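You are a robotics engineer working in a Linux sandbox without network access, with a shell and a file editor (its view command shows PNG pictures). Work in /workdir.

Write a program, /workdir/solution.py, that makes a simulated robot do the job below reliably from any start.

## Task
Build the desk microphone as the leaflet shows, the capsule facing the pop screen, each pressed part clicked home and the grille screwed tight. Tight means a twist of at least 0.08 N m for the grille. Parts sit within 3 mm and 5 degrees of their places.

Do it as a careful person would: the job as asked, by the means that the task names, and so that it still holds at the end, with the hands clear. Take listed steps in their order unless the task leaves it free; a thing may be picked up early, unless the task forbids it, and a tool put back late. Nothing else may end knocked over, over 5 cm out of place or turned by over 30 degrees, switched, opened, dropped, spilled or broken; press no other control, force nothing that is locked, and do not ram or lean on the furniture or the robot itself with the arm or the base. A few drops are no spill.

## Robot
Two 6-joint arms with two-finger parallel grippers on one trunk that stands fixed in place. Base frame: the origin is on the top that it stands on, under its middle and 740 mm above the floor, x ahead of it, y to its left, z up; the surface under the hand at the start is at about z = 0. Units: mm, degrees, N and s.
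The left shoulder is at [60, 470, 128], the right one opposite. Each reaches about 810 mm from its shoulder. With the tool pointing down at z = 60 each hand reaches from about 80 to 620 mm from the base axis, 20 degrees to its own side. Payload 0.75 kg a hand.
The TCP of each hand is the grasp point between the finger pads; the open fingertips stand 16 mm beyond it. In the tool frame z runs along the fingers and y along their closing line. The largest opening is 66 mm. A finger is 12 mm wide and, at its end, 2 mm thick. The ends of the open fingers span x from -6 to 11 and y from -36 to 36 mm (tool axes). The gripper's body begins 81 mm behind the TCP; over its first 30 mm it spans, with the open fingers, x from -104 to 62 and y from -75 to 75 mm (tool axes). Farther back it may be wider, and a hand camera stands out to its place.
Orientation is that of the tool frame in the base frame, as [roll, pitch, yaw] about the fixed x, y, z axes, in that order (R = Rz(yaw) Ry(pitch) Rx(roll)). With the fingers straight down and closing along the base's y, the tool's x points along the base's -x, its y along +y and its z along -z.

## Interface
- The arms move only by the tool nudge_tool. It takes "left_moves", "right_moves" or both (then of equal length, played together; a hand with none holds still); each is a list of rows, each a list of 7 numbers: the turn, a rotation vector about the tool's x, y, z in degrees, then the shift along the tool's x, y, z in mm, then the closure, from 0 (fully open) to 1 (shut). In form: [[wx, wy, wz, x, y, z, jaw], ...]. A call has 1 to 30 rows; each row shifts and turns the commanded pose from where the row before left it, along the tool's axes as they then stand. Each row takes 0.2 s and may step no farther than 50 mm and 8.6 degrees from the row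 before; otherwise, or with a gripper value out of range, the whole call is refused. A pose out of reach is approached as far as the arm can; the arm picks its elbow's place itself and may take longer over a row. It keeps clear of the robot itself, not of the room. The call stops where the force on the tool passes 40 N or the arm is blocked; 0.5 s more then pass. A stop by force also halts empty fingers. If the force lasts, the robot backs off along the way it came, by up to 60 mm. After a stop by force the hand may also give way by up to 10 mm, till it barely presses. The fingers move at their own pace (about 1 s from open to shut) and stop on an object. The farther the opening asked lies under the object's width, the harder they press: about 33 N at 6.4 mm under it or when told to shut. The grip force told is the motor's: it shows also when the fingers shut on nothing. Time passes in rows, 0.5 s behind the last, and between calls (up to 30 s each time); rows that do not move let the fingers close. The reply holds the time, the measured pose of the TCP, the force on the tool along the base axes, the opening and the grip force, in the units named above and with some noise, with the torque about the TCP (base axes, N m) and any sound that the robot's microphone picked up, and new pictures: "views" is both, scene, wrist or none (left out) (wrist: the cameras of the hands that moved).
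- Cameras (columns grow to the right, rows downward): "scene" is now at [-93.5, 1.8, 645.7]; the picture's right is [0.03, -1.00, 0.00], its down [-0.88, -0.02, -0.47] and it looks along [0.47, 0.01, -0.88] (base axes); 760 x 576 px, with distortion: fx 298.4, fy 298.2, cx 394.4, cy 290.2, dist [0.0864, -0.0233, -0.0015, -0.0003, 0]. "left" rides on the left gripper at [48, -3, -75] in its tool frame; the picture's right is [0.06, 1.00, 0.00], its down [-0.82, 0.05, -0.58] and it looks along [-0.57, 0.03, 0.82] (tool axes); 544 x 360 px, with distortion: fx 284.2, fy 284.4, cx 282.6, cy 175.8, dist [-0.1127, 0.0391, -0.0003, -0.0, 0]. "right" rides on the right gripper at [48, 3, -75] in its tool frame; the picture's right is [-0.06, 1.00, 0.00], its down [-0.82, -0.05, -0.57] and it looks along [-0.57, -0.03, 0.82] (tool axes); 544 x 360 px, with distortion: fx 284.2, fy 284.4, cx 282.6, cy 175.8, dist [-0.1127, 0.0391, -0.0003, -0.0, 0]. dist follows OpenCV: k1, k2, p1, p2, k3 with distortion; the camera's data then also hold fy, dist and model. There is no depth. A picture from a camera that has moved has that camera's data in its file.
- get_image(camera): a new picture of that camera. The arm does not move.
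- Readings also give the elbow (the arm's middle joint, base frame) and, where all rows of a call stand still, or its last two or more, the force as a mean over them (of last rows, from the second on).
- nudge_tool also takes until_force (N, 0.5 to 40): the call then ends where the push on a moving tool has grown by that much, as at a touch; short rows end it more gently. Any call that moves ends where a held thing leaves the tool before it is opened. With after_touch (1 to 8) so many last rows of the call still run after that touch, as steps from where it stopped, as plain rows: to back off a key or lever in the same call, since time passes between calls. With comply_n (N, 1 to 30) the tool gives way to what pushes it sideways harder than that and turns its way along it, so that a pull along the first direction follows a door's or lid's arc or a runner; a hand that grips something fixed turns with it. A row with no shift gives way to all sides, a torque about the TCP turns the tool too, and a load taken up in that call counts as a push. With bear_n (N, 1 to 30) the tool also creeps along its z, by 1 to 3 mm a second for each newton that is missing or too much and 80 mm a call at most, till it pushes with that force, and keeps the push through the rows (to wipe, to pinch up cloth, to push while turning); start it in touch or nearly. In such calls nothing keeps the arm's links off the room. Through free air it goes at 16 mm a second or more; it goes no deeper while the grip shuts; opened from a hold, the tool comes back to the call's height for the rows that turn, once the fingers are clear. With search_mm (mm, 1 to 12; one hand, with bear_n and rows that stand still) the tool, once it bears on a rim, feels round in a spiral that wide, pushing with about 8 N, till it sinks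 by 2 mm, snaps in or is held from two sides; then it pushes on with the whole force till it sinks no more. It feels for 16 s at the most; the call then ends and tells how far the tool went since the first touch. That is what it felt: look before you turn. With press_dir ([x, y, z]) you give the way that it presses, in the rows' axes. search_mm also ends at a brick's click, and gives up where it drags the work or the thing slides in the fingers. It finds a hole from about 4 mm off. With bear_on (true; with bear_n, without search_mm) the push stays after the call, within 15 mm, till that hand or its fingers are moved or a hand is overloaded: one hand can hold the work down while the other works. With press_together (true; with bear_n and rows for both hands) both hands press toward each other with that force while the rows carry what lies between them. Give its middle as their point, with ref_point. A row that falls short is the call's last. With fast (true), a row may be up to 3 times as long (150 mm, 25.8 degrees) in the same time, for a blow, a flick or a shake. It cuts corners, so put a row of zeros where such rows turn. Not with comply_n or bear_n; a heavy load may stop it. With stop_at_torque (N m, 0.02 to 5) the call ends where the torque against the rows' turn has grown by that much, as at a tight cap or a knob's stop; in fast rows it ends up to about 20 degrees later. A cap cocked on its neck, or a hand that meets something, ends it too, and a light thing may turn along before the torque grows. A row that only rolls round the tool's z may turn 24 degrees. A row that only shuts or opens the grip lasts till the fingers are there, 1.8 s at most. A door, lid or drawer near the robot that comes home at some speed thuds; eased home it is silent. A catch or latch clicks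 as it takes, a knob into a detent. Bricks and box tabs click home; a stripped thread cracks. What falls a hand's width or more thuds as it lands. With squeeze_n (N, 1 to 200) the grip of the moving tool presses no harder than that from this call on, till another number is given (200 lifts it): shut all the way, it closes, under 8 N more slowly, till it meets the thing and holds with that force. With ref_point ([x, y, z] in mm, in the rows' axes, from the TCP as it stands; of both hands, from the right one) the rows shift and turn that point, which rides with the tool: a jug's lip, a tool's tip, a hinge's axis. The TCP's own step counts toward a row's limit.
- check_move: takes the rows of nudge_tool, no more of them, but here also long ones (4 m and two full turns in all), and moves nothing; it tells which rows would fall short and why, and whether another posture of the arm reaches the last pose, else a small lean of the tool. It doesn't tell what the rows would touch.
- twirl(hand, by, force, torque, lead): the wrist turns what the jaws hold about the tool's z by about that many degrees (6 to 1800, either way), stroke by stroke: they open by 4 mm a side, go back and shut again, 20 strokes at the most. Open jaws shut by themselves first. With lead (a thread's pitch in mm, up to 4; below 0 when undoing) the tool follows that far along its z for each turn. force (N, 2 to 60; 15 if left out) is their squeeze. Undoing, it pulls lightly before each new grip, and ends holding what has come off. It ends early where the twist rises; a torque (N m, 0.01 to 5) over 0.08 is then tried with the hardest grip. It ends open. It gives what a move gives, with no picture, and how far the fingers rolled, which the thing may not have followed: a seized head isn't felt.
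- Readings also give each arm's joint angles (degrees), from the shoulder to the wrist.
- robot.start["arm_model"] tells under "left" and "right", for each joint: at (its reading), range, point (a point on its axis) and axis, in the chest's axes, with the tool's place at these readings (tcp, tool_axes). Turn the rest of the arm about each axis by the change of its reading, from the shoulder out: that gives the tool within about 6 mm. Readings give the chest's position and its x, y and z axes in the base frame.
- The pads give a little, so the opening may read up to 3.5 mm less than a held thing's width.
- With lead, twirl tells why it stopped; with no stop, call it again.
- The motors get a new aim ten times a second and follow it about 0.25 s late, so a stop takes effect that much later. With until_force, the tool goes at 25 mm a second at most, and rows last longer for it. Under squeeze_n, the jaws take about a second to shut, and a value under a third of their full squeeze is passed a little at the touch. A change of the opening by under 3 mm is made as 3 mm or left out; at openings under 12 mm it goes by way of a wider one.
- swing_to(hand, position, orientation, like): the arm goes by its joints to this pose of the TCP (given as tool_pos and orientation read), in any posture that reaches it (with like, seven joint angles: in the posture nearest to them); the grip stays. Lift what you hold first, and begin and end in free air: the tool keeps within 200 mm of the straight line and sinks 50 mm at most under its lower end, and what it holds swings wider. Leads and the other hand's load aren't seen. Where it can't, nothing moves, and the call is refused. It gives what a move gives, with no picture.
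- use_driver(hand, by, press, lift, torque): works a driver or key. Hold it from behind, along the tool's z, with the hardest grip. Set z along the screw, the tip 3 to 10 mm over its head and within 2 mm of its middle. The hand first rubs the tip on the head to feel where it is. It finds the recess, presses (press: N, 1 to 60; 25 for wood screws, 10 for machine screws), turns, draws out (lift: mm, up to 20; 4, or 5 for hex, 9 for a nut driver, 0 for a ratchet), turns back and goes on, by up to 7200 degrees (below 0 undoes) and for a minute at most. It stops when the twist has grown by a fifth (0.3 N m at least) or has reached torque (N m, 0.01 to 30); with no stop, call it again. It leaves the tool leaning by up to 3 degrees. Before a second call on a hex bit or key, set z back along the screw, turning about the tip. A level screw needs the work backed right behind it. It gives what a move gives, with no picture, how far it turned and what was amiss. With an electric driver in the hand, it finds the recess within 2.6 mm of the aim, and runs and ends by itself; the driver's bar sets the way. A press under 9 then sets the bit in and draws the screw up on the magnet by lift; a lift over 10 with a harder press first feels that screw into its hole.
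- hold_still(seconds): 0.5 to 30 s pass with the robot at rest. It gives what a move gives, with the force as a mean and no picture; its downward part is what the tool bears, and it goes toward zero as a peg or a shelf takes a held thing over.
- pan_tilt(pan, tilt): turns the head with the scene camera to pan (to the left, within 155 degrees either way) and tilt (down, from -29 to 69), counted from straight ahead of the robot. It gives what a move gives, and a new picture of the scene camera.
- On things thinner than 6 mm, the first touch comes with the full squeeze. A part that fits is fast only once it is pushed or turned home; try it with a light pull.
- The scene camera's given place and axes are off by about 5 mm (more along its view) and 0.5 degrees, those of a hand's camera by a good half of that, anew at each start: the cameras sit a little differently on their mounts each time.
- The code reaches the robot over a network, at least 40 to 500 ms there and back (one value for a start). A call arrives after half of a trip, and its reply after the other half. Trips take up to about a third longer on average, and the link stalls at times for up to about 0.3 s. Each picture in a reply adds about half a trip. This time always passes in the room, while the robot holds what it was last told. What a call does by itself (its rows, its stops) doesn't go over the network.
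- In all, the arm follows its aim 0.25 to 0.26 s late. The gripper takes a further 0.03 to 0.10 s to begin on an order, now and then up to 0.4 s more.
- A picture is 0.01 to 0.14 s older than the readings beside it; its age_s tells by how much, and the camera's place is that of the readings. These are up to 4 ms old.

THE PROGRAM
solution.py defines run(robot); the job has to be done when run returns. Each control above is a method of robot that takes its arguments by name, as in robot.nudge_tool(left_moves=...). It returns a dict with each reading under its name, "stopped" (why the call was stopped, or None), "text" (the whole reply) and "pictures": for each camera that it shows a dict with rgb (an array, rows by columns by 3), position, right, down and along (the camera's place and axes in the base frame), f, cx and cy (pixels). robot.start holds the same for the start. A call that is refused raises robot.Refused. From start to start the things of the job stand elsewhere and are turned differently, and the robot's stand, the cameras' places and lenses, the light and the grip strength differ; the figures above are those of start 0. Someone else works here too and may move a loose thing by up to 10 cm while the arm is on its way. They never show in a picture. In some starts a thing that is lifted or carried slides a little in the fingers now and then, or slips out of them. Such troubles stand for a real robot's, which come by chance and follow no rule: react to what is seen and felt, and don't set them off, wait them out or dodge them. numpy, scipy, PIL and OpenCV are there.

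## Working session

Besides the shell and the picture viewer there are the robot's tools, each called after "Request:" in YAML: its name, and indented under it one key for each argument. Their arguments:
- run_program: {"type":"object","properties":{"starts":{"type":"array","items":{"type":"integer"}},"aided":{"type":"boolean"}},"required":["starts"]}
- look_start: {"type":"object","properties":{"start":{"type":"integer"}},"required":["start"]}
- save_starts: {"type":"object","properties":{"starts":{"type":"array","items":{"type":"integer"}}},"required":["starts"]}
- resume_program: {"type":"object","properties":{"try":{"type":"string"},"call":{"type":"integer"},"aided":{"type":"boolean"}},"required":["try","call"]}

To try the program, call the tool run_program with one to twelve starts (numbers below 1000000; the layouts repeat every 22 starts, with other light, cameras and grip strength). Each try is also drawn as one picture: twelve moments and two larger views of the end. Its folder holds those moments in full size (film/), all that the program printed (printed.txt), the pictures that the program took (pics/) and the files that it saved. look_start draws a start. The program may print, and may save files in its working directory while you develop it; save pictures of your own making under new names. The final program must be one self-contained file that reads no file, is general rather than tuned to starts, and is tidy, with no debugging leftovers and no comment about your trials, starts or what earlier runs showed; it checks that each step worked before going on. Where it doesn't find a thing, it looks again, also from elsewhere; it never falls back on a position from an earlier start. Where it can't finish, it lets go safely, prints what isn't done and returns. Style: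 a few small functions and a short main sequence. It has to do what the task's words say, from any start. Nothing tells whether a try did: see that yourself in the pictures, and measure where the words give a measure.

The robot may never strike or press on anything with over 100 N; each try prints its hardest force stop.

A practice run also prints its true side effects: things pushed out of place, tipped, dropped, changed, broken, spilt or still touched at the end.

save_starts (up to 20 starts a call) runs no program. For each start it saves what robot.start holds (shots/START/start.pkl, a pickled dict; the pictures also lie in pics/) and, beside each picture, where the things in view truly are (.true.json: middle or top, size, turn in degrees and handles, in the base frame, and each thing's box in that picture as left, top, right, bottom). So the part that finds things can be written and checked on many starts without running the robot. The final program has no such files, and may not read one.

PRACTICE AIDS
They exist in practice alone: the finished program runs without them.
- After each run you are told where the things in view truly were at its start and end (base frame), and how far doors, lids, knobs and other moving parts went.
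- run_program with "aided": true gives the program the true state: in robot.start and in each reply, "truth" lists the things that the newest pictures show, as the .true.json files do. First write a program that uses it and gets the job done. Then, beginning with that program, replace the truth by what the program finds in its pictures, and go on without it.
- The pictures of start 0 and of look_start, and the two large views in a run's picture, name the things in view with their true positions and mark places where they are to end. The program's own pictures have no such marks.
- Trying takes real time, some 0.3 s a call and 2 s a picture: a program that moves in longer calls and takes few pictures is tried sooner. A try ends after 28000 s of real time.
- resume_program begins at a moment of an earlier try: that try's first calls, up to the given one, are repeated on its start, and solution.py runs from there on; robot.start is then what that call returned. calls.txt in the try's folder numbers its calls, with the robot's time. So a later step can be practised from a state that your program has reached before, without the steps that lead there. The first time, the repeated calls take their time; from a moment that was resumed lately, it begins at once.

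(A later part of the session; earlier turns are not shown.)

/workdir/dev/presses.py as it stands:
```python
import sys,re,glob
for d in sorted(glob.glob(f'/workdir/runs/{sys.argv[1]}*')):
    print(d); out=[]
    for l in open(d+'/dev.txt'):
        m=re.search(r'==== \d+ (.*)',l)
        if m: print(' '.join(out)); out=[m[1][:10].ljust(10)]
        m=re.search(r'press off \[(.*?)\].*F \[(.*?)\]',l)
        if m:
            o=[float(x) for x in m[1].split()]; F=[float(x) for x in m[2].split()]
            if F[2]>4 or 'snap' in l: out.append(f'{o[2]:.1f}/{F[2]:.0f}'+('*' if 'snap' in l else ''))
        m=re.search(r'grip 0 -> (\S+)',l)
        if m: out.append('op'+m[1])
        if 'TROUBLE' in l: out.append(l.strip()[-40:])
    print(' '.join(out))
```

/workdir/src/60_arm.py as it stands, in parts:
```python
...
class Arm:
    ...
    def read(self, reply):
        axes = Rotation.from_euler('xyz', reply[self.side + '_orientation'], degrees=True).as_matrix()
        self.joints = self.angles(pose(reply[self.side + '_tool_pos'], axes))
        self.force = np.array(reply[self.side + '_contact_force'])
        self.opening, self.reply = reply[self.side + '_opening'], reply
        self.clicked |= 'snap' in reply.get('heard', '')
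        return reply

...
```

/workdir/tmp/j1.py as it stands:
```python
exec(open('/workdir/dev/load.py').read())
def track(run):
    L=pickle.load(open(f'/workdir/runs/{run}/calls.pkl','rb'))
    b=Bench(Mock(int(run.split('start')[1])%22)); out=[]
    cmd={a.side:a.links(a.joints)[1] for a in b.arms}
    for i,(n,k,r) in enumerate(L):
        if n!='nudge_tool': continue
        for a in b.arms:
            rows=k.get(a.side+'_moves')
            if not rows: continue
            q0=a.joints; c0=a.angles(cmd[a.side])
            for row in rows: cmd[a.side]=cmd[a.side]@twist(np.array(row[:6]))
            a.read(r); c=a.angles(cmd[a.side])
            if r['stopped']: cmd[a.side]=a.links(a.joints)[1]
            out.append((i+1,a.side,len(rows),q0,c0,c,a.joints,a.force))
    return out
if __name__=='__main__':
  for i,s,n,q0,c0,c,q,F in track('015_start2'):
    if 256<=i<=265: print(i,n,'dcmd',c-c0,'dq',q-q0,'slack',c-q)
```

Request:
run_program:
  starts: [9,2,0,3,12,19]
  aided: true

```text
start 9: the program ran to its end; ended at 1007 s after 662 calls; force stops 0; side effects: none; picture: runs/016_start9/film.png
truly, at the start (base frame, mm): microphone foot middle [148.0, -9.0, 37.0], turned -104.0 degrees; stem tube middle [174.0, 266.0, 15.0], turned 155.0 degrees; rubber damper middle [17.0, 184.0, 6.0], turned -120.0 degrees; brass band middle [279.0, 126.0, 5.0], turned 126.0 degrees; body sleeve middle [307.0, -19.0, 32.0], turned -59.0 degrees; gain knob middle [-13.0, -124.0, 9.0], turned -104.0 degrees; bottom cup middle [193.0, 137.0, 13.0], turned -79.0 degrees; circuit board middle [213.0, -267.0, 37.0], turned -105.0 degrees; capsule deck middle [80.0, -283.0, 12.0], turned 160.0 degrees; capsule middle [338.0, -231.0, 6.0], turned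 16.0 degrees; grille middle [220.0, -173.0, 25.0], turned 80.0 degrees; pop screen middle [185.0, -368.0, 109.0], turned -105.0 degrees; microphone leaflet middle [473.0, 43.0, 133.0], turned -91.0 degrees; parts rack middle [199.0, -320.0, 10.0], turned -105.0 degrees
truly, at the end (base frame, mm): microphone foot middle [148.0, -9.0, 37.0], turned -103.0 degrees; brass band middle [140.0, -43.0, 73.0], turned 105.0 degrees; body sleeve middle [140.0, -43.0, 110.0], turned -58.0 degrees; gain knob middle [119.0, 10.0, 29.0], turned -148.0 degrees; capsule deck middle [140.0, -44.0, 147.0], turned 77.0 degrees; grille middle [140.0, -44.0, 184.0], turned 110.0 degrees; pop screen middle [162.0, 49.0, 122.0], turned -104.0 degrees; parts rack middle [198.0, -320.0, 10.0], turned -105.0 degrees
calls 662 time 1007.1 cpu 78

start 2: the program ran to its end; ended at 866 s after 566 calls; force stops 0; side effects: none; picture: runs/016_start2/film.png
truly, at the start (base frame, mm): microphone foot middle [223.0, -43.0, 37.0], turned -64.0 degrees; stem tube middle [130.0, 208.0, 15.0], turned -135.0 degrees; rubber damper middle [66.0, 215.0, 6.0], turned 34.0 degrees; brass band middle [148.0, 142.0, 5.0], turned 110.0 degrees; body sleeve middle [240.0, 150.0, 32.0], turned 99.0 degrees; gain knob middle [91.0, -71.0, 9.0], turned 125.0 degrees; bottom cup middle [83.0, 338.0, 13.0], turned 100.0 degrees; circuit board middle [191.0, -277.0, 37.0], turned -59.0 degrees; capsule deck middle [77.0, -172.0, 12.0], turned 61.0 degrees; capsule middle [202.0, -203.0, 6.0], turned 142.0 degrees; grille middle [420.0, -271.0, 25.0], turned 66.0 degrees; pop screen middle [245.0, -368.0, 109.0], turned -59.0 degrees; microphone leaflet middle [510.0, 9.0, 133.0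], turned -91.0 degrees; parts rack middle [219.0, -325.0, 10.0], turned -59.0 degrees
truly, at the end (base frame, mm): microphone foot middle [223.0, -44.0, 37.0], turned -64.0 degrees; stem tube middle [238.0, -75.0, 33.0], turned -153.0 degrees; rubber damper middle [238.0, -75.0, 53.0], turned 26.0 degrees; brass band middle [239.0, -75.0, 73.0], turned 102.0 degrees; body sleeve middle [239.0, -75.0, 110.0], turned 86.0 degrees; gain knob middle [189.0, -47.0, 29.0], turned 100.0 degrees; bottom cup middle [239.0, -75.0, 73.0], turned -64.0 degrees; circuit board middle [239.0, -75.0, 109.0], turned -64.0 degrees; capsule deck middle [239.0, -75.0, 147.0], turned 116.0 degrees; capsule middle [239.0, -75.0, 174.0], turned -64.0 degrees; grille middle [239.0, -75.0, 184.0], turned -17.0 degrees; pop screen middle [197.0, 10.0, 122.0], turned 116.0 degrees; microphone leaflet middle [510.0, 9.0, 133.0], turned -91.0 degrees; parts rack middle [219.0, -325.0, 10.0], turned -60.0 degrees
in
    for a in b.arms: b.park(a)
                     ~~~~~~^^^
  File "solution.py", line 833, in park
    arm.follow(self.route(arm, PARKED))
               ~~~~~~~~~~^^^^^^^^^^^^^
  File "solution.py", line 828, in route
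    return self.route(arm, goal, margin / 2)
           ~~~~~~~~~~^^^^^^^^^^^^^^^^^^^^^^^
  File "solution.py", line 828, in route
    return self.route(arm, goal, margin / 2)
           ~~~~~~~~~~^^^^^^^^^^^^^^^^^^^^^^^
  File "solution.py", line 829, in route
    raise Trouble(f'the {arm.side} arm finds no clear way')
<run_path>.Trouble: the right arm finds no clear way

calls 566 time 865.5 cpu 68

start 0: the program ran to its end; ended at 378 s after 294 calls; force stops 0; side effects: desk board is still touched; picture: runs/016_start0/film.png
truly, at the start (base frame, mm): microphone foot middle [213.0, 25.0, 37.0], turned 124.0 degrees; stem tube middle [50.0, 201.0, 15.0], turned 50.0 degrees; rubber damper middle [171.0, 181.0, 6.0], turned -154.0 degrees; brass band middle [111.0, 306.0, 5.0], turned 46.0 degrees; body sleeve middle [353.0, 255.0, 32.0], turned 2.0 degrees; gain knob middle [26.0, -187.0, 9.0], turned 173.0 degrees; bottom cup middle [251.0, 260.0, 13.0], turned 110.0 degrees; circuit board middle [310.0, -151.0, 37.0], turned -97.0 degrees; capsule deck middle [174.0, -265.0, 12.0], turned 108.0 degrees; capsule middle [77.0, -132.0, 6.0], turned -169.0 degrees; grille middle [380.0, -359.0, 25.0], turned 118.0 degrees; pop screen middle [297.0, -255.0, 109.0], turned -97.0 degrees; parts rack middle [304.0, -206.0, 10.0], turned -97.0 degrees; microphone leaflet middle [483.0, -55.0, 133.0], turned -83.0 degrees
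truly, at the end (base frame, mm): microphone foot middle [213.0, 25.0, 37.0], turned 124.0 degrees; brass band middle [111.0, 306.0, 5.0], turned 46.0 degrees; body sleeve middle [353.0, 255.0, 32.0], turned 2.0 degrees; gain knob middle [247.0, 33.0, 29.0], turned 153.0 degrees; bottom cup middle [194.0, 54.0, 73.0], turned 124.0 degrees; circuit board middle [196.0, 53.0, 113.0], turned -56.0 degrees; capsule deck middle [174.0, -265.0, 12.0], turned 108.0 degrees; capsule middle [77.0, -132.0, 6.0], turned -169.0 degrees; grille middle [380.0, -359.0, 25.0], turned 118.0 degrees; pop screen middle [297.0, -255.0, 109.0], turned -97.0 degrees; microphone leaflet middle [483.0, -55.0, 133.0], turned -83.0 degrees; parts rack middle [304.0, -206.0, 10.0], turned -97.0 degrees
 f(*a, **k)
  File "solution.py", line 658, in command
    self.read(self.robot.nudge_tool(**{self.side + '_moves': self.rows(batch)}, **options))
              ~~~~~~~~~~~~~~~~~~~~~^^^^^^^^^^^^^^^^^^^^^^^^^^^^^^^^^^^^^^^^^^^^^^^^^^^^^^^
  File "solution.py", line 1140, in g
    r = f(**k); s.n += 1; s.t = r.get('time', s.t); s.note(r); s.last=r
           ~~~~~~~~~~~~^^
Refused: row 1 steps farther than a row can; nothing moved

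calls 293 time 377.9 cpu 28

start 3: the program ran to its end; ended at 933 s after 643 calls; force stops 2, the hardest at 44 N; side effects: none; picture: runs/016_start3/film.png
truly, at the start (base frame, mm): microphone foot middle [175.0, -56.0, 37.0], turned -96.0 degrees; stem tube middle [50.0, 319.0, 15.0], turned -58.0 degrees; rubber damper middle [30.0, 163.0, 6.0], turned 54.0 degrees; brass band middle [134.0, 247.0, 5.0], turned 54.0 degrees; body sleeve middle [294.0, 97.0, 32.0], turned 169.0 degrees; gain knob middle [-6.0, -308.0, 9.0], turned -125.0 degrees; bottom cup middle [139.0, 106.0, 13.0], turned -172.0 degrees; circuit board middle [242.0, -234.0, 37.0], turned -107.0 degrees; capsule deck middle [305.0, -82.0, 12.0], turned 154.0 degrees; capsule middle [3.0, -119.0, 6.0], turned 173.0 degrees; grille middle [62.0, -245.0, 25.0], turned 12.0 degrees; pop screen middle [212.0, -335.0, 109.0], turned -107.0 degrees; microphone leaflet middle [480.0, 25.0, 133.0], turned -88.0 degrees; parts rack middle [226.0, -287.0, 10.0], turned -107.0 degrees
truly, at the end (base frame, mm): microphone foot middle [178.0, -59.0, 37.0], turned -99.0 degrees; stem tube middle [172.0, -94.0, 33.0], turned -144.0 degrees; brass band middle [172.0, -94.0, 73.0], turned 19.0 degrees; body sleeve middle [172.0, -94.0, 110.0], turned 140.0 degrees; gain knob middle [148.0, -43.0, 29.0], turned -113.0 degrees; bottom cup middle [172.0, -94.0, 73.0], turned -102.0 degrees; circuit board middle [172.0, -94.0, 109.0], turned -101.0 degrees; capsule deck middle [172.0, -94.0, 147.0], turned 82.0 degrees; capsule middle [160.0, 90.0, 6.0], turned -145.0 degrees; grille middle [62.0, -245.0, 25.0], turned 12.0 degrees; pop screen middle [236.0, 143.0, 6.0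], turned 140.0 degrees; parts rack middle [226.0, -287.0, 10.0], turned -107.0 degrees
calls 643 time 932.8 cpu 79

start 12: the program ran to its end; ended at 792 s after 531 calls; force stops 1, the hardest at 42 N; side effects: none; picture: runs/016_start12/film.png
truly, at the start (base frame, mm): microphone foot middle [175.0, 66.0, 37.0], turned -171.0 degrees; stem tube middle [302.0, 33.0, 15.0], turned -107.0 degrees; rubber damper middle [338.0, 253.0, 6.0], turned 21.0 degrees; brass band middle [198.0, 182.0, 5.0], turned -88.0 degrees; body sleeve middle [180.0, 318.0, 32.0], turned -3.0 degrees; gain knob middle [257.0, -52.0, 9.0], turned -81.0 degrees; bottom cup middle [291.0, 341.0, 13.0], turned -96.0 degrees; circuit board middle [202.0, -151.0, 37.0], turned -83.0 degrees; capsule deck middle [58.0, -269.0, 12.0], turned -27.0 degrees; capsule middle [321.0, -61.0, 6.0], turned 176.0 degrees; grille middle [17.0, -178.0, 25.0], turned -107.0 degrees; pop screen middle [215.0, -256.0, 109.0], turned -83.0 degrees; microphone leaflet middle [508.0, 155.0, 133.0], turned -90.0 degrees; parts rack middle [209.0, -206.0, 10.0], turned -83.0 degrees
truly, at the end (base frame, mm): microphone foot middle [175.0, 66.0, 37.0], turned -171.0 degrees; brass band middle [141.0, 61.0, 73.0], turned -110.0 degrees; body sleeve middle [140.0, 61.0, 110.0], turned -37.0 degrees; gain knob middle [182.0, 99.0, 29.0], turned -50.0 degrees; bottom cup middle [141.0, 60.0, 73.0], turned -172.0 degrees; circuit board middle [141.0, 60.0, 109.0], turned 9.0 degrees; capsule deck middle [141.0, 61.0, 154.0], turned -4.0 degrees; capsule middle [154.0, 61.0, 168.0], turned -173.0 degrees; grille middle [158.0, 62.0, 202.0], turned -108.0 degrees; pop screen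 middle [215.0, -256.0, 109.0], turned -82.0 degrees; parts rack middle [208.0, -206.0, 10.0], turned -82.0 degrees; microphone leaflet middle [508.0, 155.0, 133.0], turned -90.0 degrees
Traceback (most recent call last):
  File "solution.py", line 1180, in run
    try: main(REC)
         ~~~~^^^^^
  File "solution.py", line 1264, in main
    checkpoint(b, k); add(b, b.parts[k], robot)
                      ~~~^^^^^^^^^^^^^^^^^^^^^^
  File "solution.py", line 1246, in add
    if part.name == 'grille': screw_down(b, part)
                              ~~~~~~~~~~^^^^^^^^^
  File "solution.py", line 1109, in screw_down
    arm = way.arm
          ^^^^^^^
AttributeError: 'NoneType' object has no attribute 'arm'

calls 531 time 789.6 cpu 56

start 19: the program ran to its end; ended at 732 s after 526 calls; force stops 0; side effects: none; picture: runs/016_start19/film.png
truly, at the start (base frame, mm): microphone foot middle [246.0, -22.0, 37.0], turned -5.0 degrees; stem tube middle [220.0, 203.0, 15.0], turned 77.0 degrees; rubber damper middle [72.0, 93.0, 6.0], turned -179.0 degrees; brass band middle [65.0, 260.0, 5.0], turned -87.0 degrees; body sleeve middle [156.0, 326.0, 32.0], turned -169.0 degrees; gain knob middle [180.0, -120.0, 9.0], turned 158.0 degrees; bottom cup middle [229.0, 121.0, 13.0], turned 29.0 degrees; circuit board middle [94.0, -262.0, 37.0], turned -56.0 degrees; capsule deck middle [369.0, -337.0, 12.0], turned -89.0 degrees; capsule middle [96.0, -172.0, 6.0], turned 50.0 degrees; grille middle [0.0, -129.0, 25.0], turned 166.0 degrees; pop screen middle [153.0, -349.0, 109.0], turned -56.0 degrees; microphone leaflet middle [483.0, -53.0, 133.0], turned -91.0 degrees; parts rack middle [125.0, -308.0, 10.0], turned -56.0 degrees
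truly, at the end (base frame, mm): microphone foot middle [246.0, -22.0, 37.0], turned -5.0 degrees; stem tube middle [281.0, -26.0, 33.0], turned 71.0 degrees; brass band middle [281.0, -26.0, 73.0], turned -103.0 degrees; body sleeve middle [281.0, -26.0, 110.0], turned -141.0 degrees; gain knob middle [231.0, -53.0, 29.0], turned 158.0 degrees; bottom cup middle [281.0, -26.0, 73.0], turned -3.0 degrees; circuit board middle [281.0, -26.0, 109.0], turned -4.0 degrees; capsule deck middle [281.0, -26.0, 147.0], turned -5.0 degrees; capsule middle [281.0, -26.0, 175.0], turned 176.0 degrees; grille middle [281.0, -26.0, 186.0], turned 88.0 degrees; pop screen middle [153.0, -349.0, 109.0], turned -56.0 degrees; microphone leaflet middle [483.0, -53.0, 133.0], turned -91.0 degrees; parts rack middle [125.0, -308.0, 10.0], turned -56.0 degrees
 = None; b.park(a)
                                    ~~~~~~^^^
  File "solution.py", line 833, in park
    arm.follow(self.route(arm, PARKED))
               ~~~~~~~~~~^^^^^^^^^^^^^
  File "solution.py", line 828, in route
    return self.route(arm, goal, margin / 2)
           ~~~~~~~~~~^^^^^^^^^^^^^^^^^^^^^^^
  File "solution.py", line 828, in route
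    return self.route(arm, goal, margin / 2)
           ~~~~~~~~~~^^^^^^^^^^^^^^^^^^^^^^^
  File "solution.py", line 829, in route
    raise Trouble(f'the {arm.side} arm finds no clear way')
<run_path>.Trouble: the right arm finds no clear way

calls 526 time 731.6 cpu 57
```

```bash
cd /workdir; sed -i "s/        if 'TROUBLE' in l: out.append(l.strip()\[-40:\])/        if 'TROUBLE' in l or 'LANDED' in l: out.append('<'+l.strip()[-100:]+'>')\n        if 'FEEL' in l: out.append('FEEL')/" dev/presses.py; python3 dev/presses.py 016 | cut -c1-330
```

```text
/workdir/runs/016_start0

gain knob  op21.7 8.8/11 8.7/13 8.7/9 FEEL
stem tube  <[70 110] TROUBLE the stem tube is not where it was> op20.5 0.4/13 0.3/13 0.1/16
rubber dam op36.1 11.5/10 -0.5/8 -0.7/11
bottom cup <[190 243] TROUBLE the bottom cup is not where it was> op42.5 1.8/11 1.7/16 1.8/9 1.6/16 1.5/19 -0.5/20*
circuit bo op10.8 6.1/7 6.2/4 6.0/15 FEEL 1.6/4 1.4/18 1.4/24 1.2/29 0.3/32 0.0/32
/workdir/runs/016_start12

gain knob  op21.7 7.7/6 0.8/10 -0.5/14*
stem tube  op20.8 0.6/6 0.5/14
rubber dam op36.0 1.6/4 -0.0/8
bottom cup op42.2 13.5/4 1.8/5 1.7/10 1.5/17 1.8/5 1.6/17 1.3/17 0.6/16 -0.0/18 -1.0/30*
circuit bo op10.8 5.6/5 5.6/13 5.6/16 FEEL 0.9/6 0.8/19 0.8/21 0.1/22*
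brass band op51.5 0.3/12 -0.2/14
body sleev op49.0 0.8/10 0.7/18
capsule de op48.4 5.6/10 FEEL 1.5/11 1.5/20 1.4/20 1.4/28 1.3/38 1.2/39
capsule    op30.1 0.2/6 -0.6/7 -0.9/5 -4.1/12 -4.4/11 -4.7/14 3.3/9 2.8/15 2.5/22 2.2/27
grille     op48.7 2.8/18 2.6/27
/workdir/runs/016_start19

gain knob  op22.0 8.4/13 7.7/4 FEEL 2.1/10 2.0/12 0.8/24*
stem tube  op20.5
rubber dam op36.0 -0.8/4 -0.9/9 -1.1/12
bottom cup op42.2 1.4/9 1.6/12 1.6/15 -0.7/21*
circuit bo op10.8 8.0/6 8.0/14 8.0/12 FEEL 2.1/13 2.1/13 1.3/17*
brass band op51.8 0.1/8 -0.1/16
body sleev op48.7 0.7/8 0.5/14
capsule de op48.4 1.1/15 1.2/12 1.2/14 1.2/19 1.2/23 1.3/21 1.2/24
capsule    op30.1 1.4/8 1.3/11 1.7/5 1.5/11 1.4/16 0.3/20*
grille     op48.7 8.4/5 8.1/13
pop screen <[526 732] TROUBLE the right arm finds no clear way>
/workdir/runs/016_start2

gain knob  op22.1 1.9/6 1.7/14 1.7/15 1.7/11 1.6/18 0.7/22*
stem tube  op20.7 0.1/8 0.1/10
rubber dam op36.0 -0.7/7 -0.8/12
bottom cup op42.2 1.7/14 1.7/16 2.1/5 1.9/12 1.8/18 0.5/18*
circuit bo op10.9 0.1/8 -0.1/14 -0.1/10 -0.2/14 -0.4/17 -1.3/24*
brass band op51.3 0.6/13 0.7/8
body sleev <[322 425] TROUBLE not where> op48.6 1.1/10 1.0/14
capsule de op48.3 0.9/8 0.7/9 0.6/15 0.9/8 0.7/15 0.7/15 -0.4/18*
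capsule    op30.3 2.5/7 2.6/5 2.5/10 2.4/4 2.3/10 2.2/16 2.0/20 0.3/25*
grille     op48.3 1.9/12
pop screen op5.8 -1.2/16 -1.1/12 -1.0/8 -0.9/11 -1.8/14*
/workdir/runs/016_start3

gain knob  op21.7 8.9/6 8.7/10 FEEL
stem tube  op20.6 1.6/10
rubber dam op35.3 -0.3/6 -0.3/10 -0.4/18
bottom cup op42.1 2.2/9 2.2/10 2.0/9 1.9/18 1.9/21 0.5/24*
circuit bo op10.9 11.7/22 11.0/28 FEEL
brass band op51.7 0.7/5 0.7/11 0.6/15
body sleev op49.1 FEEL
capsule de op48.3 3.3/10 3.2/12 3.2/12 3.0/14 1.3/14 1.2/17 0.9/25 0.2/29*
capsule    op30.2 8.5/10 8.5/11 FEEL 8.1/9 8.1/10 FEEL 8.2/6 8.3/7 8.1/18 FEEL 8.4/5 8.1/16 FEEL -3.5/11 -3.7/19 -3.8/27 -3.8/32
grille     <[509 706] TROUBLE the grille is not where it was> <[520 723] TROUBLE the grille is not where it was> <[531 741] TROUBLE the grille is not where it was> <[542 759] TROUBLE the grille is not where it was> <[553 776] TROUBLE the grille is not where it was>
pop screen op5.9 13.7/7 13.7/8 13.8/10 FEEL 13.1/4 12.8/12 FEEL 6.4/17 4.7/22 4.4/24 FEEL 2.9/10 2.6/10 0.9/15 0.2/18 0.1/27 0.1/32
/workdir/runs/016_start9

gain knob  op22.0 7.7/14 7.5/10 FEEL
stem tube  op20.5 0.7/4 0.6/11 0.5/14
rubber dam op35.3 25.4/5 -0.3/12 -0.3/13
bottom cup op42.1 1.6/7 1.6/8 1.5/15 1.8/8 1.8/7 1.6/13 1.5/19 -0.0/23*
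circuit bo op10.8 0.3/12 0.2/16 0.2/10 0.1/17 -0.8/19*
brass band op51.6 3.1/6 0.9/5 0.8/9 0.7/15
body sleev op49.1 0.6/9
capsule de <[412 534] TROUBLE the capsule deck is not where it was> op48.4 1.0/17 1.3/11 1.1/16 1.1/19 -0.1/21*
capsule    op30.1 op30.2 6.4/7 1.7/8 1.8/6 1.7/12 1.7/4 1.6/8 1.5/16 0.0/21*
grille     op48.6 5.7/8 5.6/11
pop screen op5.4 0.1/9 -0.4/9 -1.6/14*
```

```bash
cd /workdir; awk '/==== 9/,/==== 10/' runs/016_start9/dev.txt | grep -vE '^(left|right|chest|head|time)' | sed 's/{.name.: .microphone foot.*//' | cut -c1-400 | tail -42
```

```text
[569 767]   fit161 look foot q=0.75 d [ 0.03  0.03 -0.08 -0.29  0.4  -0.01] prior [0.3 0.2 0.4 1.3 1.2 0.8] 0.1s
[570 768]       follow off [ 0.31 -0.4  -0.54] rot [-0.1  0.2  0.5] F [ 0.8  1.  -0.7] op 48.6
[572 772]   fit162 <genexpr> ? q=0.51 d [ 0.   -0.03  0.    0.    0.    0.11] prior [0.3 0.7 0.3 0.6 0.3 0.5] 0.2s
[572 772]   fit163 <genexpr> ? q=0.52 d [ 0.06  0.09 -0.31  0.01  0.09  0.09] prior [2.  4.8 1.6 3.9 1.4 3. ] 0.2s
[572 772]   fit164 look foot q=0.72 d [ 0.01 -0.   -0.    0.19  0.06 -0.02] prior [0.2 0.2 0.3 0.6 0.5 0.8] 0.1s
[573 774]       follow off [-0.23  0.46 -0.67] rot [ 0.1 -0.2  0.1] F [-0.2  0.3  1.1] op 48.6
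[574 775]       follow off [-0.55 -0.14 -1.3 ] rot [-0.1 -0.1  0.3] F [-0.3 -4.  -0.2] op 48.6
[575 776]       follow off [ 0.08  0.06 -0.75] rot [ 0.1 -0.  -0.4] F [ 0.3 -0.4 -1.5] op 48.6
[575 776]     press
[576 777]       press off [-0.35  0.05  6.83] rot [-0.2  0.   0.2] F [ 0.4 -1.3  0.9] op 48.6
[577 778]       press off [ 0.03 -0.2   5.66] rot [-0.   0.4  0.4] F [0.4 3.2 8.2] op 48.6
[578 779]       press off [-0.03 -0.18  5.59] rot [-0.3  0.3  0.5] F [ 0.2  1.5 11.3] op 48.6
[580 781]   fit165 <genexpr> ? q=0.51 d [ 0.   -0.03  0.   -0.04 -0.01  0.04] prior [0.3 0.7 0.3 0.6 0.3 0.5] 0.2s
[580 781]   fit166 <genexpr> ? q=0.54 d [ 0.04 -0.53  0.06  0.17 -0.02  0.3 ] prior [2.  4.8 1.6 3.9 1.4 3. ] 0.3s
[580 781]   fit167 look foot q=0.77 d [ 0.01  0.    0.01  0.06  0.05 -0.09] prior [0.2 0.2 0.3 0.5 0.5 0.8] 0.2s
[582 784]     grip 64.5 -> 64.5 0.0
[584 786]     grip 66 -> 64.5 0.0
[585 787]   fit168 look foot q=0.70 d [ 0.03 -0.04  0.01  0.17  0.12  0.12] prior [0.2 0.2 0.4 0.7 0.7 0.9] 0.2s
[586 789]   fit169 look grille q=0.59 d [-0.13 -0.38 -0.    0.09 -0.23 -0.14] prior [2.  2.  1.5 1.8 1.9 1.7] 0.3s
[586 789] seen True [ 0.32 -0.59 29.36  0.09 -0.35  5.68] clicked False
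[593 805]   fit170 look foot q=0.65 d [-0.    0.01 -0.   -0.32 -0.43  0.05] prior [0.2 0.2 0.3 0.9 0.9 0.7] 0.9s
[595 809]       follow off [-0.47  0.15 -2.26] rot [ 0.1  0.3 -0.1] F [-0.1  3.7 -0.3] op 66.0
[596 810]       follow off [1.06 1.46 2.51] rot [ 0.1 -0.5 -0.2] F [-0.5  1.6 -1.8] op 66.0
[597 811]       follow off [-0.71  0.26  1.83] rot [-0.3 -0.4  0.1] F [1.6 5.  1.3] op 66.0
[598 812]       follow off [ 0.15 -0.27  2.52] rot [ 0.1 -0.3 -0.1] F [-0.6 -2.9 -2.5] op 66.0
[599 813]       follow off [ 0.15 -0.27  2.52] rot [ 0.1 -0.3  0. ] F [ 0.5 -0.4  0.1] op 66.0
[600 815]       follow off [ 1.5  -0.23  0.63] rot [-0.3 -0.3  0. ] F [-0.6 -0.8  0.7] op 66.0
[602 869] time: 869.2
fingers rolled: 720.0
strokes: 6 None {'name': 'grille', 'centre': [140.0, -44.0, 185.0], 'size': [50.0, 50.0, 65.0], 'yaw': 111.0, 'tilt': 0, 'foot_top_z': [152.0, 217.0]} 
[603 907] time: 906.8
fingers rolled: 330.0
strokes: 5
stopped: the twist at the wrist rose to the torque asked for the twist at the wrist rose to the torque asked for {'name': 'grille', 'centre': [140.0, -44.0, 184.0], 'size': [50.0, 50.0, 65.0], 'yaw': 139.0, 'tilt': 0, 'foot_top_z': [151.0, 216.0]} 
[604 921] time: 920.9
fingers rolled: 26.0
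strokes: 2
stopped: the twist at the wrist rose to the torque asked for the twist at the wrist rose to the torque asked for {'name': 'grille', 'centre': [140.0, -44.0, 184.0], 'size': [50.0, 50.0, 65.0], 'yaw': 110.0, 'tilt': 0, 'foot_top_z': [151.0, 216.0]} 
[606 923]     grip 82.0 -> 66.0 0.0
[608 926]     grip 66 -> 66.0 0.1
[608 926] TRUTH {'name': 'grille', 'centre': [140.0, -44.0, 184.0], 'size': [50.0, 50.0, 65.0], 'yaw': 110.0, 'tilt': 0, 'foot_top_z': [151.0, 216.0]}
[608 926] ==== 10 pop screen
```

View /workdir/runs/016_start9/film.png

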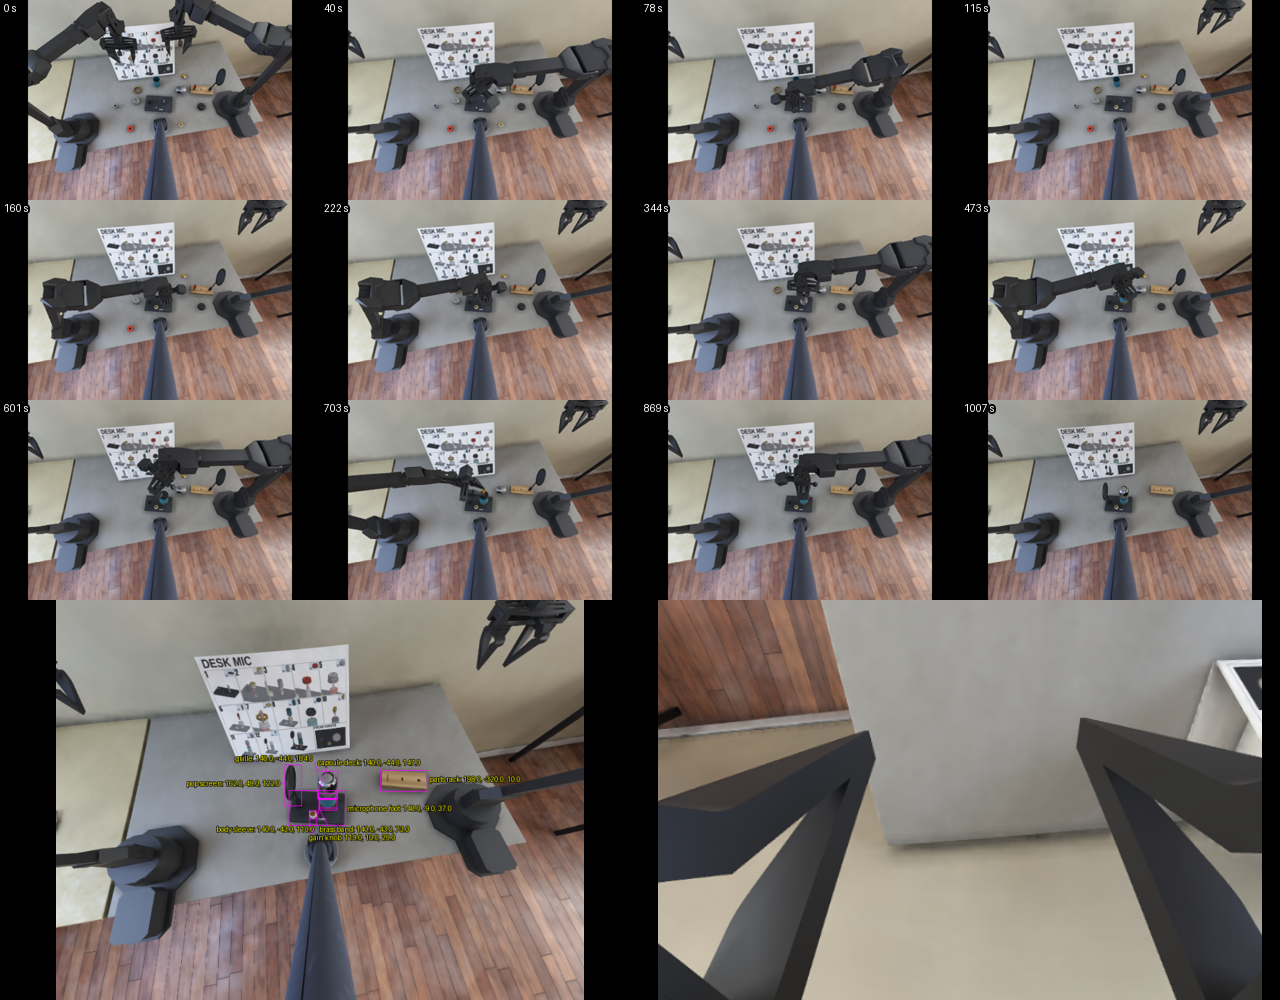

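```bash
cd /workdir; cat > dev/bias.py <<'E'
import sys,re,glob,collections,numpy as np
R=collections.defaultdict(list)
for d in sorted(sum((glob.glob(f'/workdir/runs/{a}*') for a in sys.argv[1:]),[])):
    name=None; seq=[]
    def flush():
        if not seq: return
        first=next((s for s in seq if s[1][2]>5.5),None)
        last=seq[-1]
        f=lambda s: f'({s[0][0]:4.1f} {s[0][1]:4.1f} h{s[0][2]:4.1f})'
        R[name].append(f'{d.split("start")[1]:>2}{side[0]} '+(f(first) if first and first[0][2]>4 else ' '*17)+' end'+f(last))
    for l in open(d+'/dev.txt'):
        m=re.search(r'==== \d+ (.*)',l)
        if m: flush(); name=m[1]; seq=[]
        m=re.search(r'plan .*(left|right)',l)
        if m: side=m[1]
        m=re.search(r'(press|feel_in) off \[(.*?)\].*F \[(.*?)\]',l)
        if m: seq.append(([float(x) for x in m[2].split()],[float(x) for x in m[3].split()]))
    flush()
for n,v in R.items(): print(n); print('\n'.join('   '+' | '.join(v[k:k+4]) for k in range(0,len(v),4)))
E
python3 dev/bias.py 015 016; awk '/==== 4/,0' runs/016_start0/dev.txt | grep -v genexpr | cut -c1-180 | sed -n '10,60p'
```

```text
gain knob
    0r                   end(-0.1  0.5 h-5.6) |  1r                   end( 0.0  0.7 h-2.1) |  2r                   end(-0.1 -0.2 h-0.7) |  9r ( 0.3  0.3 h 7.2) end(-0.1  0.4 h-1.5)
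    0r (-0.1  1.3 h 8.8) end(-0.1  1.4 h 8.7) | 12r (-0.1 -0.1 h 7.7) end( 0.1  0.0 h-0.5) | 19r ( 0.4  0.2 h 8.4) end( 0.3 -0.5 h 0.8) |  2r                   end(-0.6 -0.1 h 0.7)
    3r (-0.3 -1.1 h 8.9) end(-0.2 -0.9 h 8.7) |  9r (-0.3  1.1 h 7.7) end(-0.3  0.8 h 7.5)
stem tube
    0l                   end( 0.1 -0.2 h-0.6) |  1l                   end( 0.7 -0.3 h 0.2) |  2l                   end( 0.2 -0.1 h 0.3) |  9l                   end( 0.5 -0.3 h 0.8)
    0l                   end( 0.1  0.1 h 0.1) | 12l                   end(-0.3 -0.1 h 0.5) | 19l                   end(-0.3  0.4 h 3.2) |  2l                   end(-0.7  0.0 h 0.1)
    3l                   end( 0.3  0.1 h 1.6) |  9l                   end( 0.1  0.3 h 0.5)
rubber damper
    0l                   end( 0.1 -0.1 h-2.2) |  1l                   end(-0.2  0.0 h-0.1) |  2l                   end( 0.6 -1.2 h-0.7) |  9l                   end( 0.0  0.1 h-0.3)
    0l ( 0.4 -0.8 h11.5) end( 0.6 -0.6 h-0.7) | 12l                   end(-0.1  0.3 h-0.0) | 19l                   end( 0.1 -0.7 h-1.1) |  2l                   end(-0.2 -0.7 h-0.8)
    3l                   end( 0.4 -0.1 h-0.4) |  9l                   end(-0.1 -0.6 h-0.3)
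bottom cup
    0l                   end( 0.6 -0.1 h-0.1) |  2l                   end(-0.1  0.0 h 1.3) |  9l                   end( 0.1  0.6 h-0.4) |  0l                   end( 0.6  0.1 h-0.5)
   12l                   end(-0.3 -0.3 h-1.0) | 19l                   end( 0.1  0.3 h-0.7) |  2l                   end(-0.2 -0.2 h 0.5) |  3l                   end(-0.1 -0.4 h 0.5)
    9l                   end( 0.2  0.0 h-0.0)
circuit board
    0r (-0.1 -0.1 h 4.4) end(-0.6 -0.3 h 3.4) |  2r ( 0.1  1.6 h 9.5) end( 0.5  1.7 h 9.1) |  9r                   end(-0.7  0.5 h 2.2) |  0r (-0.3 -1.4 h 6.1) end( 5.3  1.4 h 0.0)
   12r (-0.4 -0.0 h 5.6) end( 0.3 -0.5 h 0.1) | 19r ( 1.0  1.0 h 8.0) end( 0.4 -0.8 h 1.3) |  2r                   end(-0.4 -0.3 h-1.3) |  3r (-1.6  0.6 h11.7) end(-3.4  1.3 h11.0)
    9r                   end(-0.3 -0.0 h-0.8)
brass band
    0l                   end(-0.1  0.3 h 0.7) |  2l                   end(-0.3  0.3 h 0.4) |  9l                   end(-0.3  0.4 h 1.3) | 12l                   end( 0.3 -0.0 h-0.2)
   19l                   end(-0.0 -0.4 h-0.1) |  2l                   end(-0.4  0.5 h 0.7) |  3l                   end(-0.4 -0.3 h 0.6) |  9l                   end(-0.1  0.3 h 0.7)
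body sleeve
    0l ( 0.8 -3.0 h 9.1) end(-0.3 -0.6 h-1.0) |  2l                   end(-0.6 -0.5 h 0.4) |  9l                   end( 0.0  0.5 h-12.1) | 12l                   end( 0.8 -0.3 h 0.7)
   19l                   end( 0.6 -0.1 h 0.5) |  2r                   end( 0.3  0.6 h 1.0) |  3l                   end( 0.0  1.7 h 8.9) |  9l                   end(-0.4  0.1 h 0.7)
capsule deck
    0r                   end(-0.2  0.4 h 1.4) |  2r                   end( 0.0  0.5 h 1.0) |  9r                   end(-0.1  0.5 h 0.8) | 12r ( 1.2  0.9 h 5.6) end(-0.5  0.4 h 1.2)
   19r                   end(-0.3 -0.3 h 1.2) |  2r                   end( 0.1  0.3 h-0.4) |  3r                   end( 0.6 -0.1 h 0.2) |  9r                   end(-0.0  0.1 h-0.1)
capsule
   12l                   end(-2.6 -0.9 h 2.6) | 19r                   end( 0.3  0.1 h 0.3) |  2r                   end( 0.5 -0.1 h 0.3) |  3r (-0.0  2.2 h 8.5) end( 1.0 -0.6 h-3.4)
    9l ( 0.8 -1.3 h 6.4) end( 0.1 -0.2 h 0.0)
grille
   12r                   end( 2.5 -0.6 h 2.6) | 19r ( 0.8  1.5 h 8.1) end( 0.8  1.5 h 8.1) |  2r                   end(-0.2 -0.8 h 1.9) |  9l ( 0.0 -0.2 h 5.7) end(-0.0 -0.2 h 5.6)
pop screen
    2r                   end( 0.6 -0.2 h-1.8) |  3r (-0.0 -1.8 h13.7) end(13.4 -3.6 h-0.8) |  9r                   end(-1.5  0.5 h-1.6)
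[267 338]       follow off [ 1.46  1.3  -0.6 ] rot [ 0.2 -0.   0.4] F [1.7 5.2 0.7] op 10.8
[268 339]       follow off [ 0.1   0.3  -4.11] rot [-0.2 -0.  -0.2] F [0.6 5.  0.8] op 10.8
[269 340]       follow off [-0.25 -1.05  0.05] rot [0.1 0.2 0.2] F [ 0.4  0.4 -1.3] op 10.8
[271 342]   fit79 look foot q=0.60 d [ 0.1  -0.16 -0.   -0.12 -0.27  0.11] prior [0.2 0.2 0.2 0.5 0.5 0.6] 0.1s
[272 344]       follow off [-0.29 -0.29  1.6 ] rot [-0.2 -0.1 -0.3] F [-1.1 -5.2 -0.5] op 10.8
[273 345]       follow off [-0.42  0.14  1.18] rot [ 0.1  0.3 -0.2] F [-1.4 -5.9 -1.8] op 10.8
[274 346]       follow off [-0.01  0.46  0.05] rot [-0.   0.2  0.2] F [1.1 5.1 1.3] op 10.8
[275 347]       follow off [ 0.15 -0.27 -4.34] rot [0.3 0.1 0. ] F [1.8 5.3 1.5] op 10.8
[276 348]       follow off [-0.67 -1.   -0.82] rot [0.3 0.2 0. ] F [ 0.6  1.6 -0.6] op 10.8
[277 349]       follow off [0.79 2.14 2.  ] rot [-0.4 -0.6  0.1] F [ 1.6  4.1 -0.4] op 10.8
[278 350]       follow off [ 0.41 -0.3   1.2 ] rot [-0.1 -0.2 -0. ] F [0.5 2.4 0.7] op 10.8
[279 352]       follow off [-0.73 -1.36  0.58] rot [-0.1  0.3 -0. ] F [-1.8 -3.9 -1.3] op 10.8
[279 352]     press
[280 352]       press off [-0.07 -0.25 10.62] rot [-0.1 -0.1  0.1] F [0.6 1.5 1.7] op 10.8
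[281 353]       press off [-0.35 -1.35  6.1 ] rot [0.2 0.3 0. ] F [0.7 0.  7.1] op 10.8
[282 354]       press off [-0.11 -1.23  6.23] rot [-0. -0.  0.] F [0.7 3.8 4.2] op 10.8
[283 355]       press off [-0.15 -0.8   6.  ] rot [-0.1 -0.2 -0.1] F [ 2.1  2.8 15.2] op 10.9
[283 355]     FEEL
[284 369]       the right tool went since the first touch: [5.6, 4.0, -5.6] stopped in row 2 (right hand): it sank and bears again, or is held from two sides; the commanded pose is
[286 370]   fit82 look foot q=0.62 d [ 0.03 -0.11 -0.   -0.34 -0.07  0.04] prior [0.2 0.2 0.2 0.5 0.5 0.6] 0.5s
[286 370]     press
[287 372]       press off [5.04 2.42 1.39] rot [-0.1 -1.   0.5] F [4.3 9.  4. ] op 10.8
[288 373]       press off [4.53 1.89 1.61] rot [-0.1 -0.9  0.3] F [4.2 7.9 4.5] op 10.8
[289 374]       press off [4.18 2.05 1.41] rot [-0.3 -0.8  0.2] F [ 4.6  7.  18.2] op 10.8
[290 375]       press off [4.09 2.04 1.41] rot [-0.2 -0.8  0.3] F [ 5.8  9.9 23.9] op 10.8
[291 376]       press off [4.29 1.84 1.22] rot [-0.2 -0.8  0.4] F [ 6.2 13.1 29.1] op 10.9
[292 377]       press off [5.22 1.29 0.31] rot [-0.1 -0.9  0.4] F [ 7.5 15.2 31.5] op 11.1
[293 378]       press off [5.33 1.43 0.01] rot [-0.3 -0.8  0.5] F [ 8.  15.2 32.4] op 11.1
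[293 378] Traceback (most recent call last):
  File "solution.py", line 1180, in run
    try: main(REC)
         ~~~~^^^^^
  File "solution.py", line 1264, in main
    checkpoint(b, k); add(b, b.parts[k], robot)
                      ~~~^^^^^^^^^^^^^^^^^^^^^^
  File "solution.py", line 1244, in add
    fit_on(b, part, way)
    ~~~~~~^^^^^^^^^^^^^^
  File "solution.py", line 1098, in fit_on
    let_go(bench, arm)
    ~~~~~~^^^^^^^^^^^^
  File "solution.py", line 1042, in let_go
    arm.relax()
    ~~~~~~~~~^^
  File "solution.py", line 736, in relax
    self.command([self.joints])
    ~~~~~~~~~~~~^^^^^^^^^^^^^^^
  File "solution.py", line 1190, in g
    r = f(*a, **k)
  File "solution.py", line 658, in command
    self.read(self.robot.nudge_tool(**{self.side + '_moves': self.rows(batch)}, **options))
```

```bash
cd /workdir; cat > tmp/j3.py <<'E'
__name__='x'
exec(open('/workdir/tmp/j1.py').read())
np.set_printoptions(formatter={'float':lambda x:f'{x:5.2f}'})
for run,lo,hi in (('016_start0',266,283),('016_start9',593,600)):
  for i,s,n,q0,c0,c,q,F in track(run):
    if lo<=i<=hi: print(i,n,'dcmd',c-c0,'dq',q-q0,'slack',c-q)
E
python3 tmp/j3.py
```

```text
266 1 dcmd [ 0.00  0.00  0.00  0.00  0.00  0.00] dq [ 0.00  0.18 -0.33  0.07  0.07 -0.04] slack [ 0.02  1.12 -0.90  0.23  0.45 -0.09]
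267 2 dcmd [-0.45 -2.19  2.27  0.62 -2.16  0.49] dq [-0.22 -0.02  1.09  0.42 -1.34  0.40] slack [-0.21 -1.05  0.28  0.43 -0.37  0.00]
268 2 dcmd [ 0.32 -0.52  0.76  0.13 -0.36 -0.68] dq [ 0.02 -0.55  1.60  0.20 -1.30 -0.39] slack [ 0.09 -1.02 -0.55  0.37  0.57 -0.28]
269 2 dcmd [ 0.04  0.06 -1.58 -0.16  1.46  0.52] dq [ 0.03 -0.01 -0.81 -0.01  1.17  0.26] slack [ 0.10 -0.95 -1.32  0.22  0.86 -0.02]
270 2 dcmd [ 0.03  1.82  1.97 -0.10 -2.02  0.24] dq [ 0.10 -0.02  0.84 -0.14 -1.38  0.46] slack [ 0.03  0.89 -0.20  0.25  0.22 -0.24]
271 1 dcmd [ 0.00 -0.00  0.00 -0.00 -0.00  0.00] dq [ 0.02 -0.02  0.24 -0.02 -0.21  0.07] slack [ 0.01  0.91 -0.44  0.27  0.43 -0.31]
272 2 dcmd [-2.25  4.08 -7.73  5.38  7.77 -3.99] dq [-2.03  3.67 -6.83  5.35  7.19 -4.03] slack [-0.21  1.33 -1.35  0.31  1.01 -0.27]
273 2 dcmd [-0.02  0.36 -0.33 -0.02  0.20  0.70] dq [-0.02  0.71 -1.19  0.11  0.97  0.02] slack [-0.20  0.97 -0.48  0.18  0.23  0.41]
274 2 dcmd [ 0.01 -2.16  1.58 -0.17 -1.29  0.28] dq [-0.04 -0.12  0.43 -0.01 -0.49  0.39] slack [-0.15 -1.07  0.67  0.02 -0.57  0.31]
275 2 dcmd [ 0.31 -0.23  0.43 -0.13 -0.29 -0.51] dq [ 0.09 -0.01  0.86 -0.27 -0.69  0.03] slack [ 0.06 -1.29  0.23  0.16 -0.16 -0.23]
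276 2 dcmd [-0.32 -0.22 -1.14  0.16  0.91 -0.14] dq [ 0.03 -0.16 -0.41  0.08  0.63 -0.04] slack [-0.29 -1.36 -0.50  0.24  0.12 -0.32]
277 2 dcmd [-0.08 -0.07 -0.03  0.07 -0.72 -0.09] dq [-0.04 -0.26 -0.01 -0.09 -0.71  0.01] slack [-0.33 -1.16 -0.51  0.40  0.11 -0.43]
278 2 dcmd [-0.02  1.78  0.04  0.14  0.96 -0.10] dq [-0.08 -0.10  0.28  0.14  0.29 -0.15] slack [-0.27  0.71 -0.75  0.41  0.78 -0.37]
279 2 dcmd [ 0.32  0.29 -0.28  0.01  0.20  0.40] dq [-0.02  0.06 -0.02  0.25  0.29 -0.03] slack [ 0.07  0.94 -1.02  0.17  0.68  0.07]
280 1 dcmd [ 0.06  0.22  0.73 -0.23 -0.78  0.11] dq [ 0.04  0.02  0.09 -0.19 -0.36  0.17] slack [ 0.09  1.14 -0.38  0.13  0.26  0.01]
281 1 dcmd [ 0.00  0.61  0.48  0.10 -0.04 -0.04] dq [ 0.02  0.28  0.35 -0.03 -0.13  0.01] slack [ 0.08  1.46 -0.25  0.26  0.35 -0.04]
282 1 dcmd [-0.01 -2.39  0.66 -0.11 -1.10  0.15] dq [-0.01 -0.46  0.80 -0.04 -0.76  0.03] slack [ 0.07 -0.47 -0.39  0.19  0.01  0.09]
283 1 dcmd [ 0.01  2.39  0.19  0.12  0.26 -0.02] dq [ 0.01 -0.06  0.17 -0.00 -0.25 -0.08] slack [ 0.07  1.98 -0.36  0.31  0.53  0.15]
593 1 dcmd [ 0.00  0.00  0.00  0.00  0.00  0.00] dq [ 0.01  0.08 -0.02 -0.01 -0.26  0.01] slack [ 0.06  1.22 -0.76 -0.18  0.51 -0.20]
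594 5 dcmd [-0.10 -2.96  9.79  0.48 -8.67 -0.43] dq [ 0.11 -0.44  9.01  0.33 -8.30 -0.13] slack [-0.15 -1.30  0.02 -0.02  0.13 -0.49]
595 2 dcmd [-0.30 -0.73 -0.00  0.17 -0.09 -0.21] dq [-0.08 -0.49  0.08  0.07 -0.10 -0.18] slack [-0.37 -1.54 -0.06  0.08  0.14 -0.52]
596 2 dcmd [-0.11 -0.24 -0.71  0.10  0.01 -0.02] dq [-0.15 -0.28 -0.51 -0.04 -0.01 -0.25] slack [-0.33 -1.51 -0.27  0.22  0.16 -0.29]
597 2 dcmd [ 0.32  0.02  0.71  0.13  0.02  0.40] dq [ 0.01 -0.25  0.50  0.40 -0.16  0.31] slack [-0.01 -1.23 -0.05 -0.06  0.34 -0.19]
598 2 dcmd [ 0.03  1.76 -0.74 -0.44  0.47 -0.48] dq [ 0.06  0.02 -0.16 -0.39  0.26 -0.14] slack [-0.04  0.51 -0.64 -0.10  0.55 -0.53]
599 2 dcmd [-0.32  0.26  0.71  0.29 -0.50  0.40] dq [ 0.00  0.00 -0.00 -0.00  0.00  0.10] slack [-0.36  0.77  0.06  0.19  0.05 -0.23]
600 2 dcmd [-0.03  0.26  0.10  0.13 -0.08 -0.40] dq [-0.37  0.04  0.31  0.40 -0.37 -0.37] slack [-0.03  1.00 -0.14 -0.09  0.34 -0.27]
```

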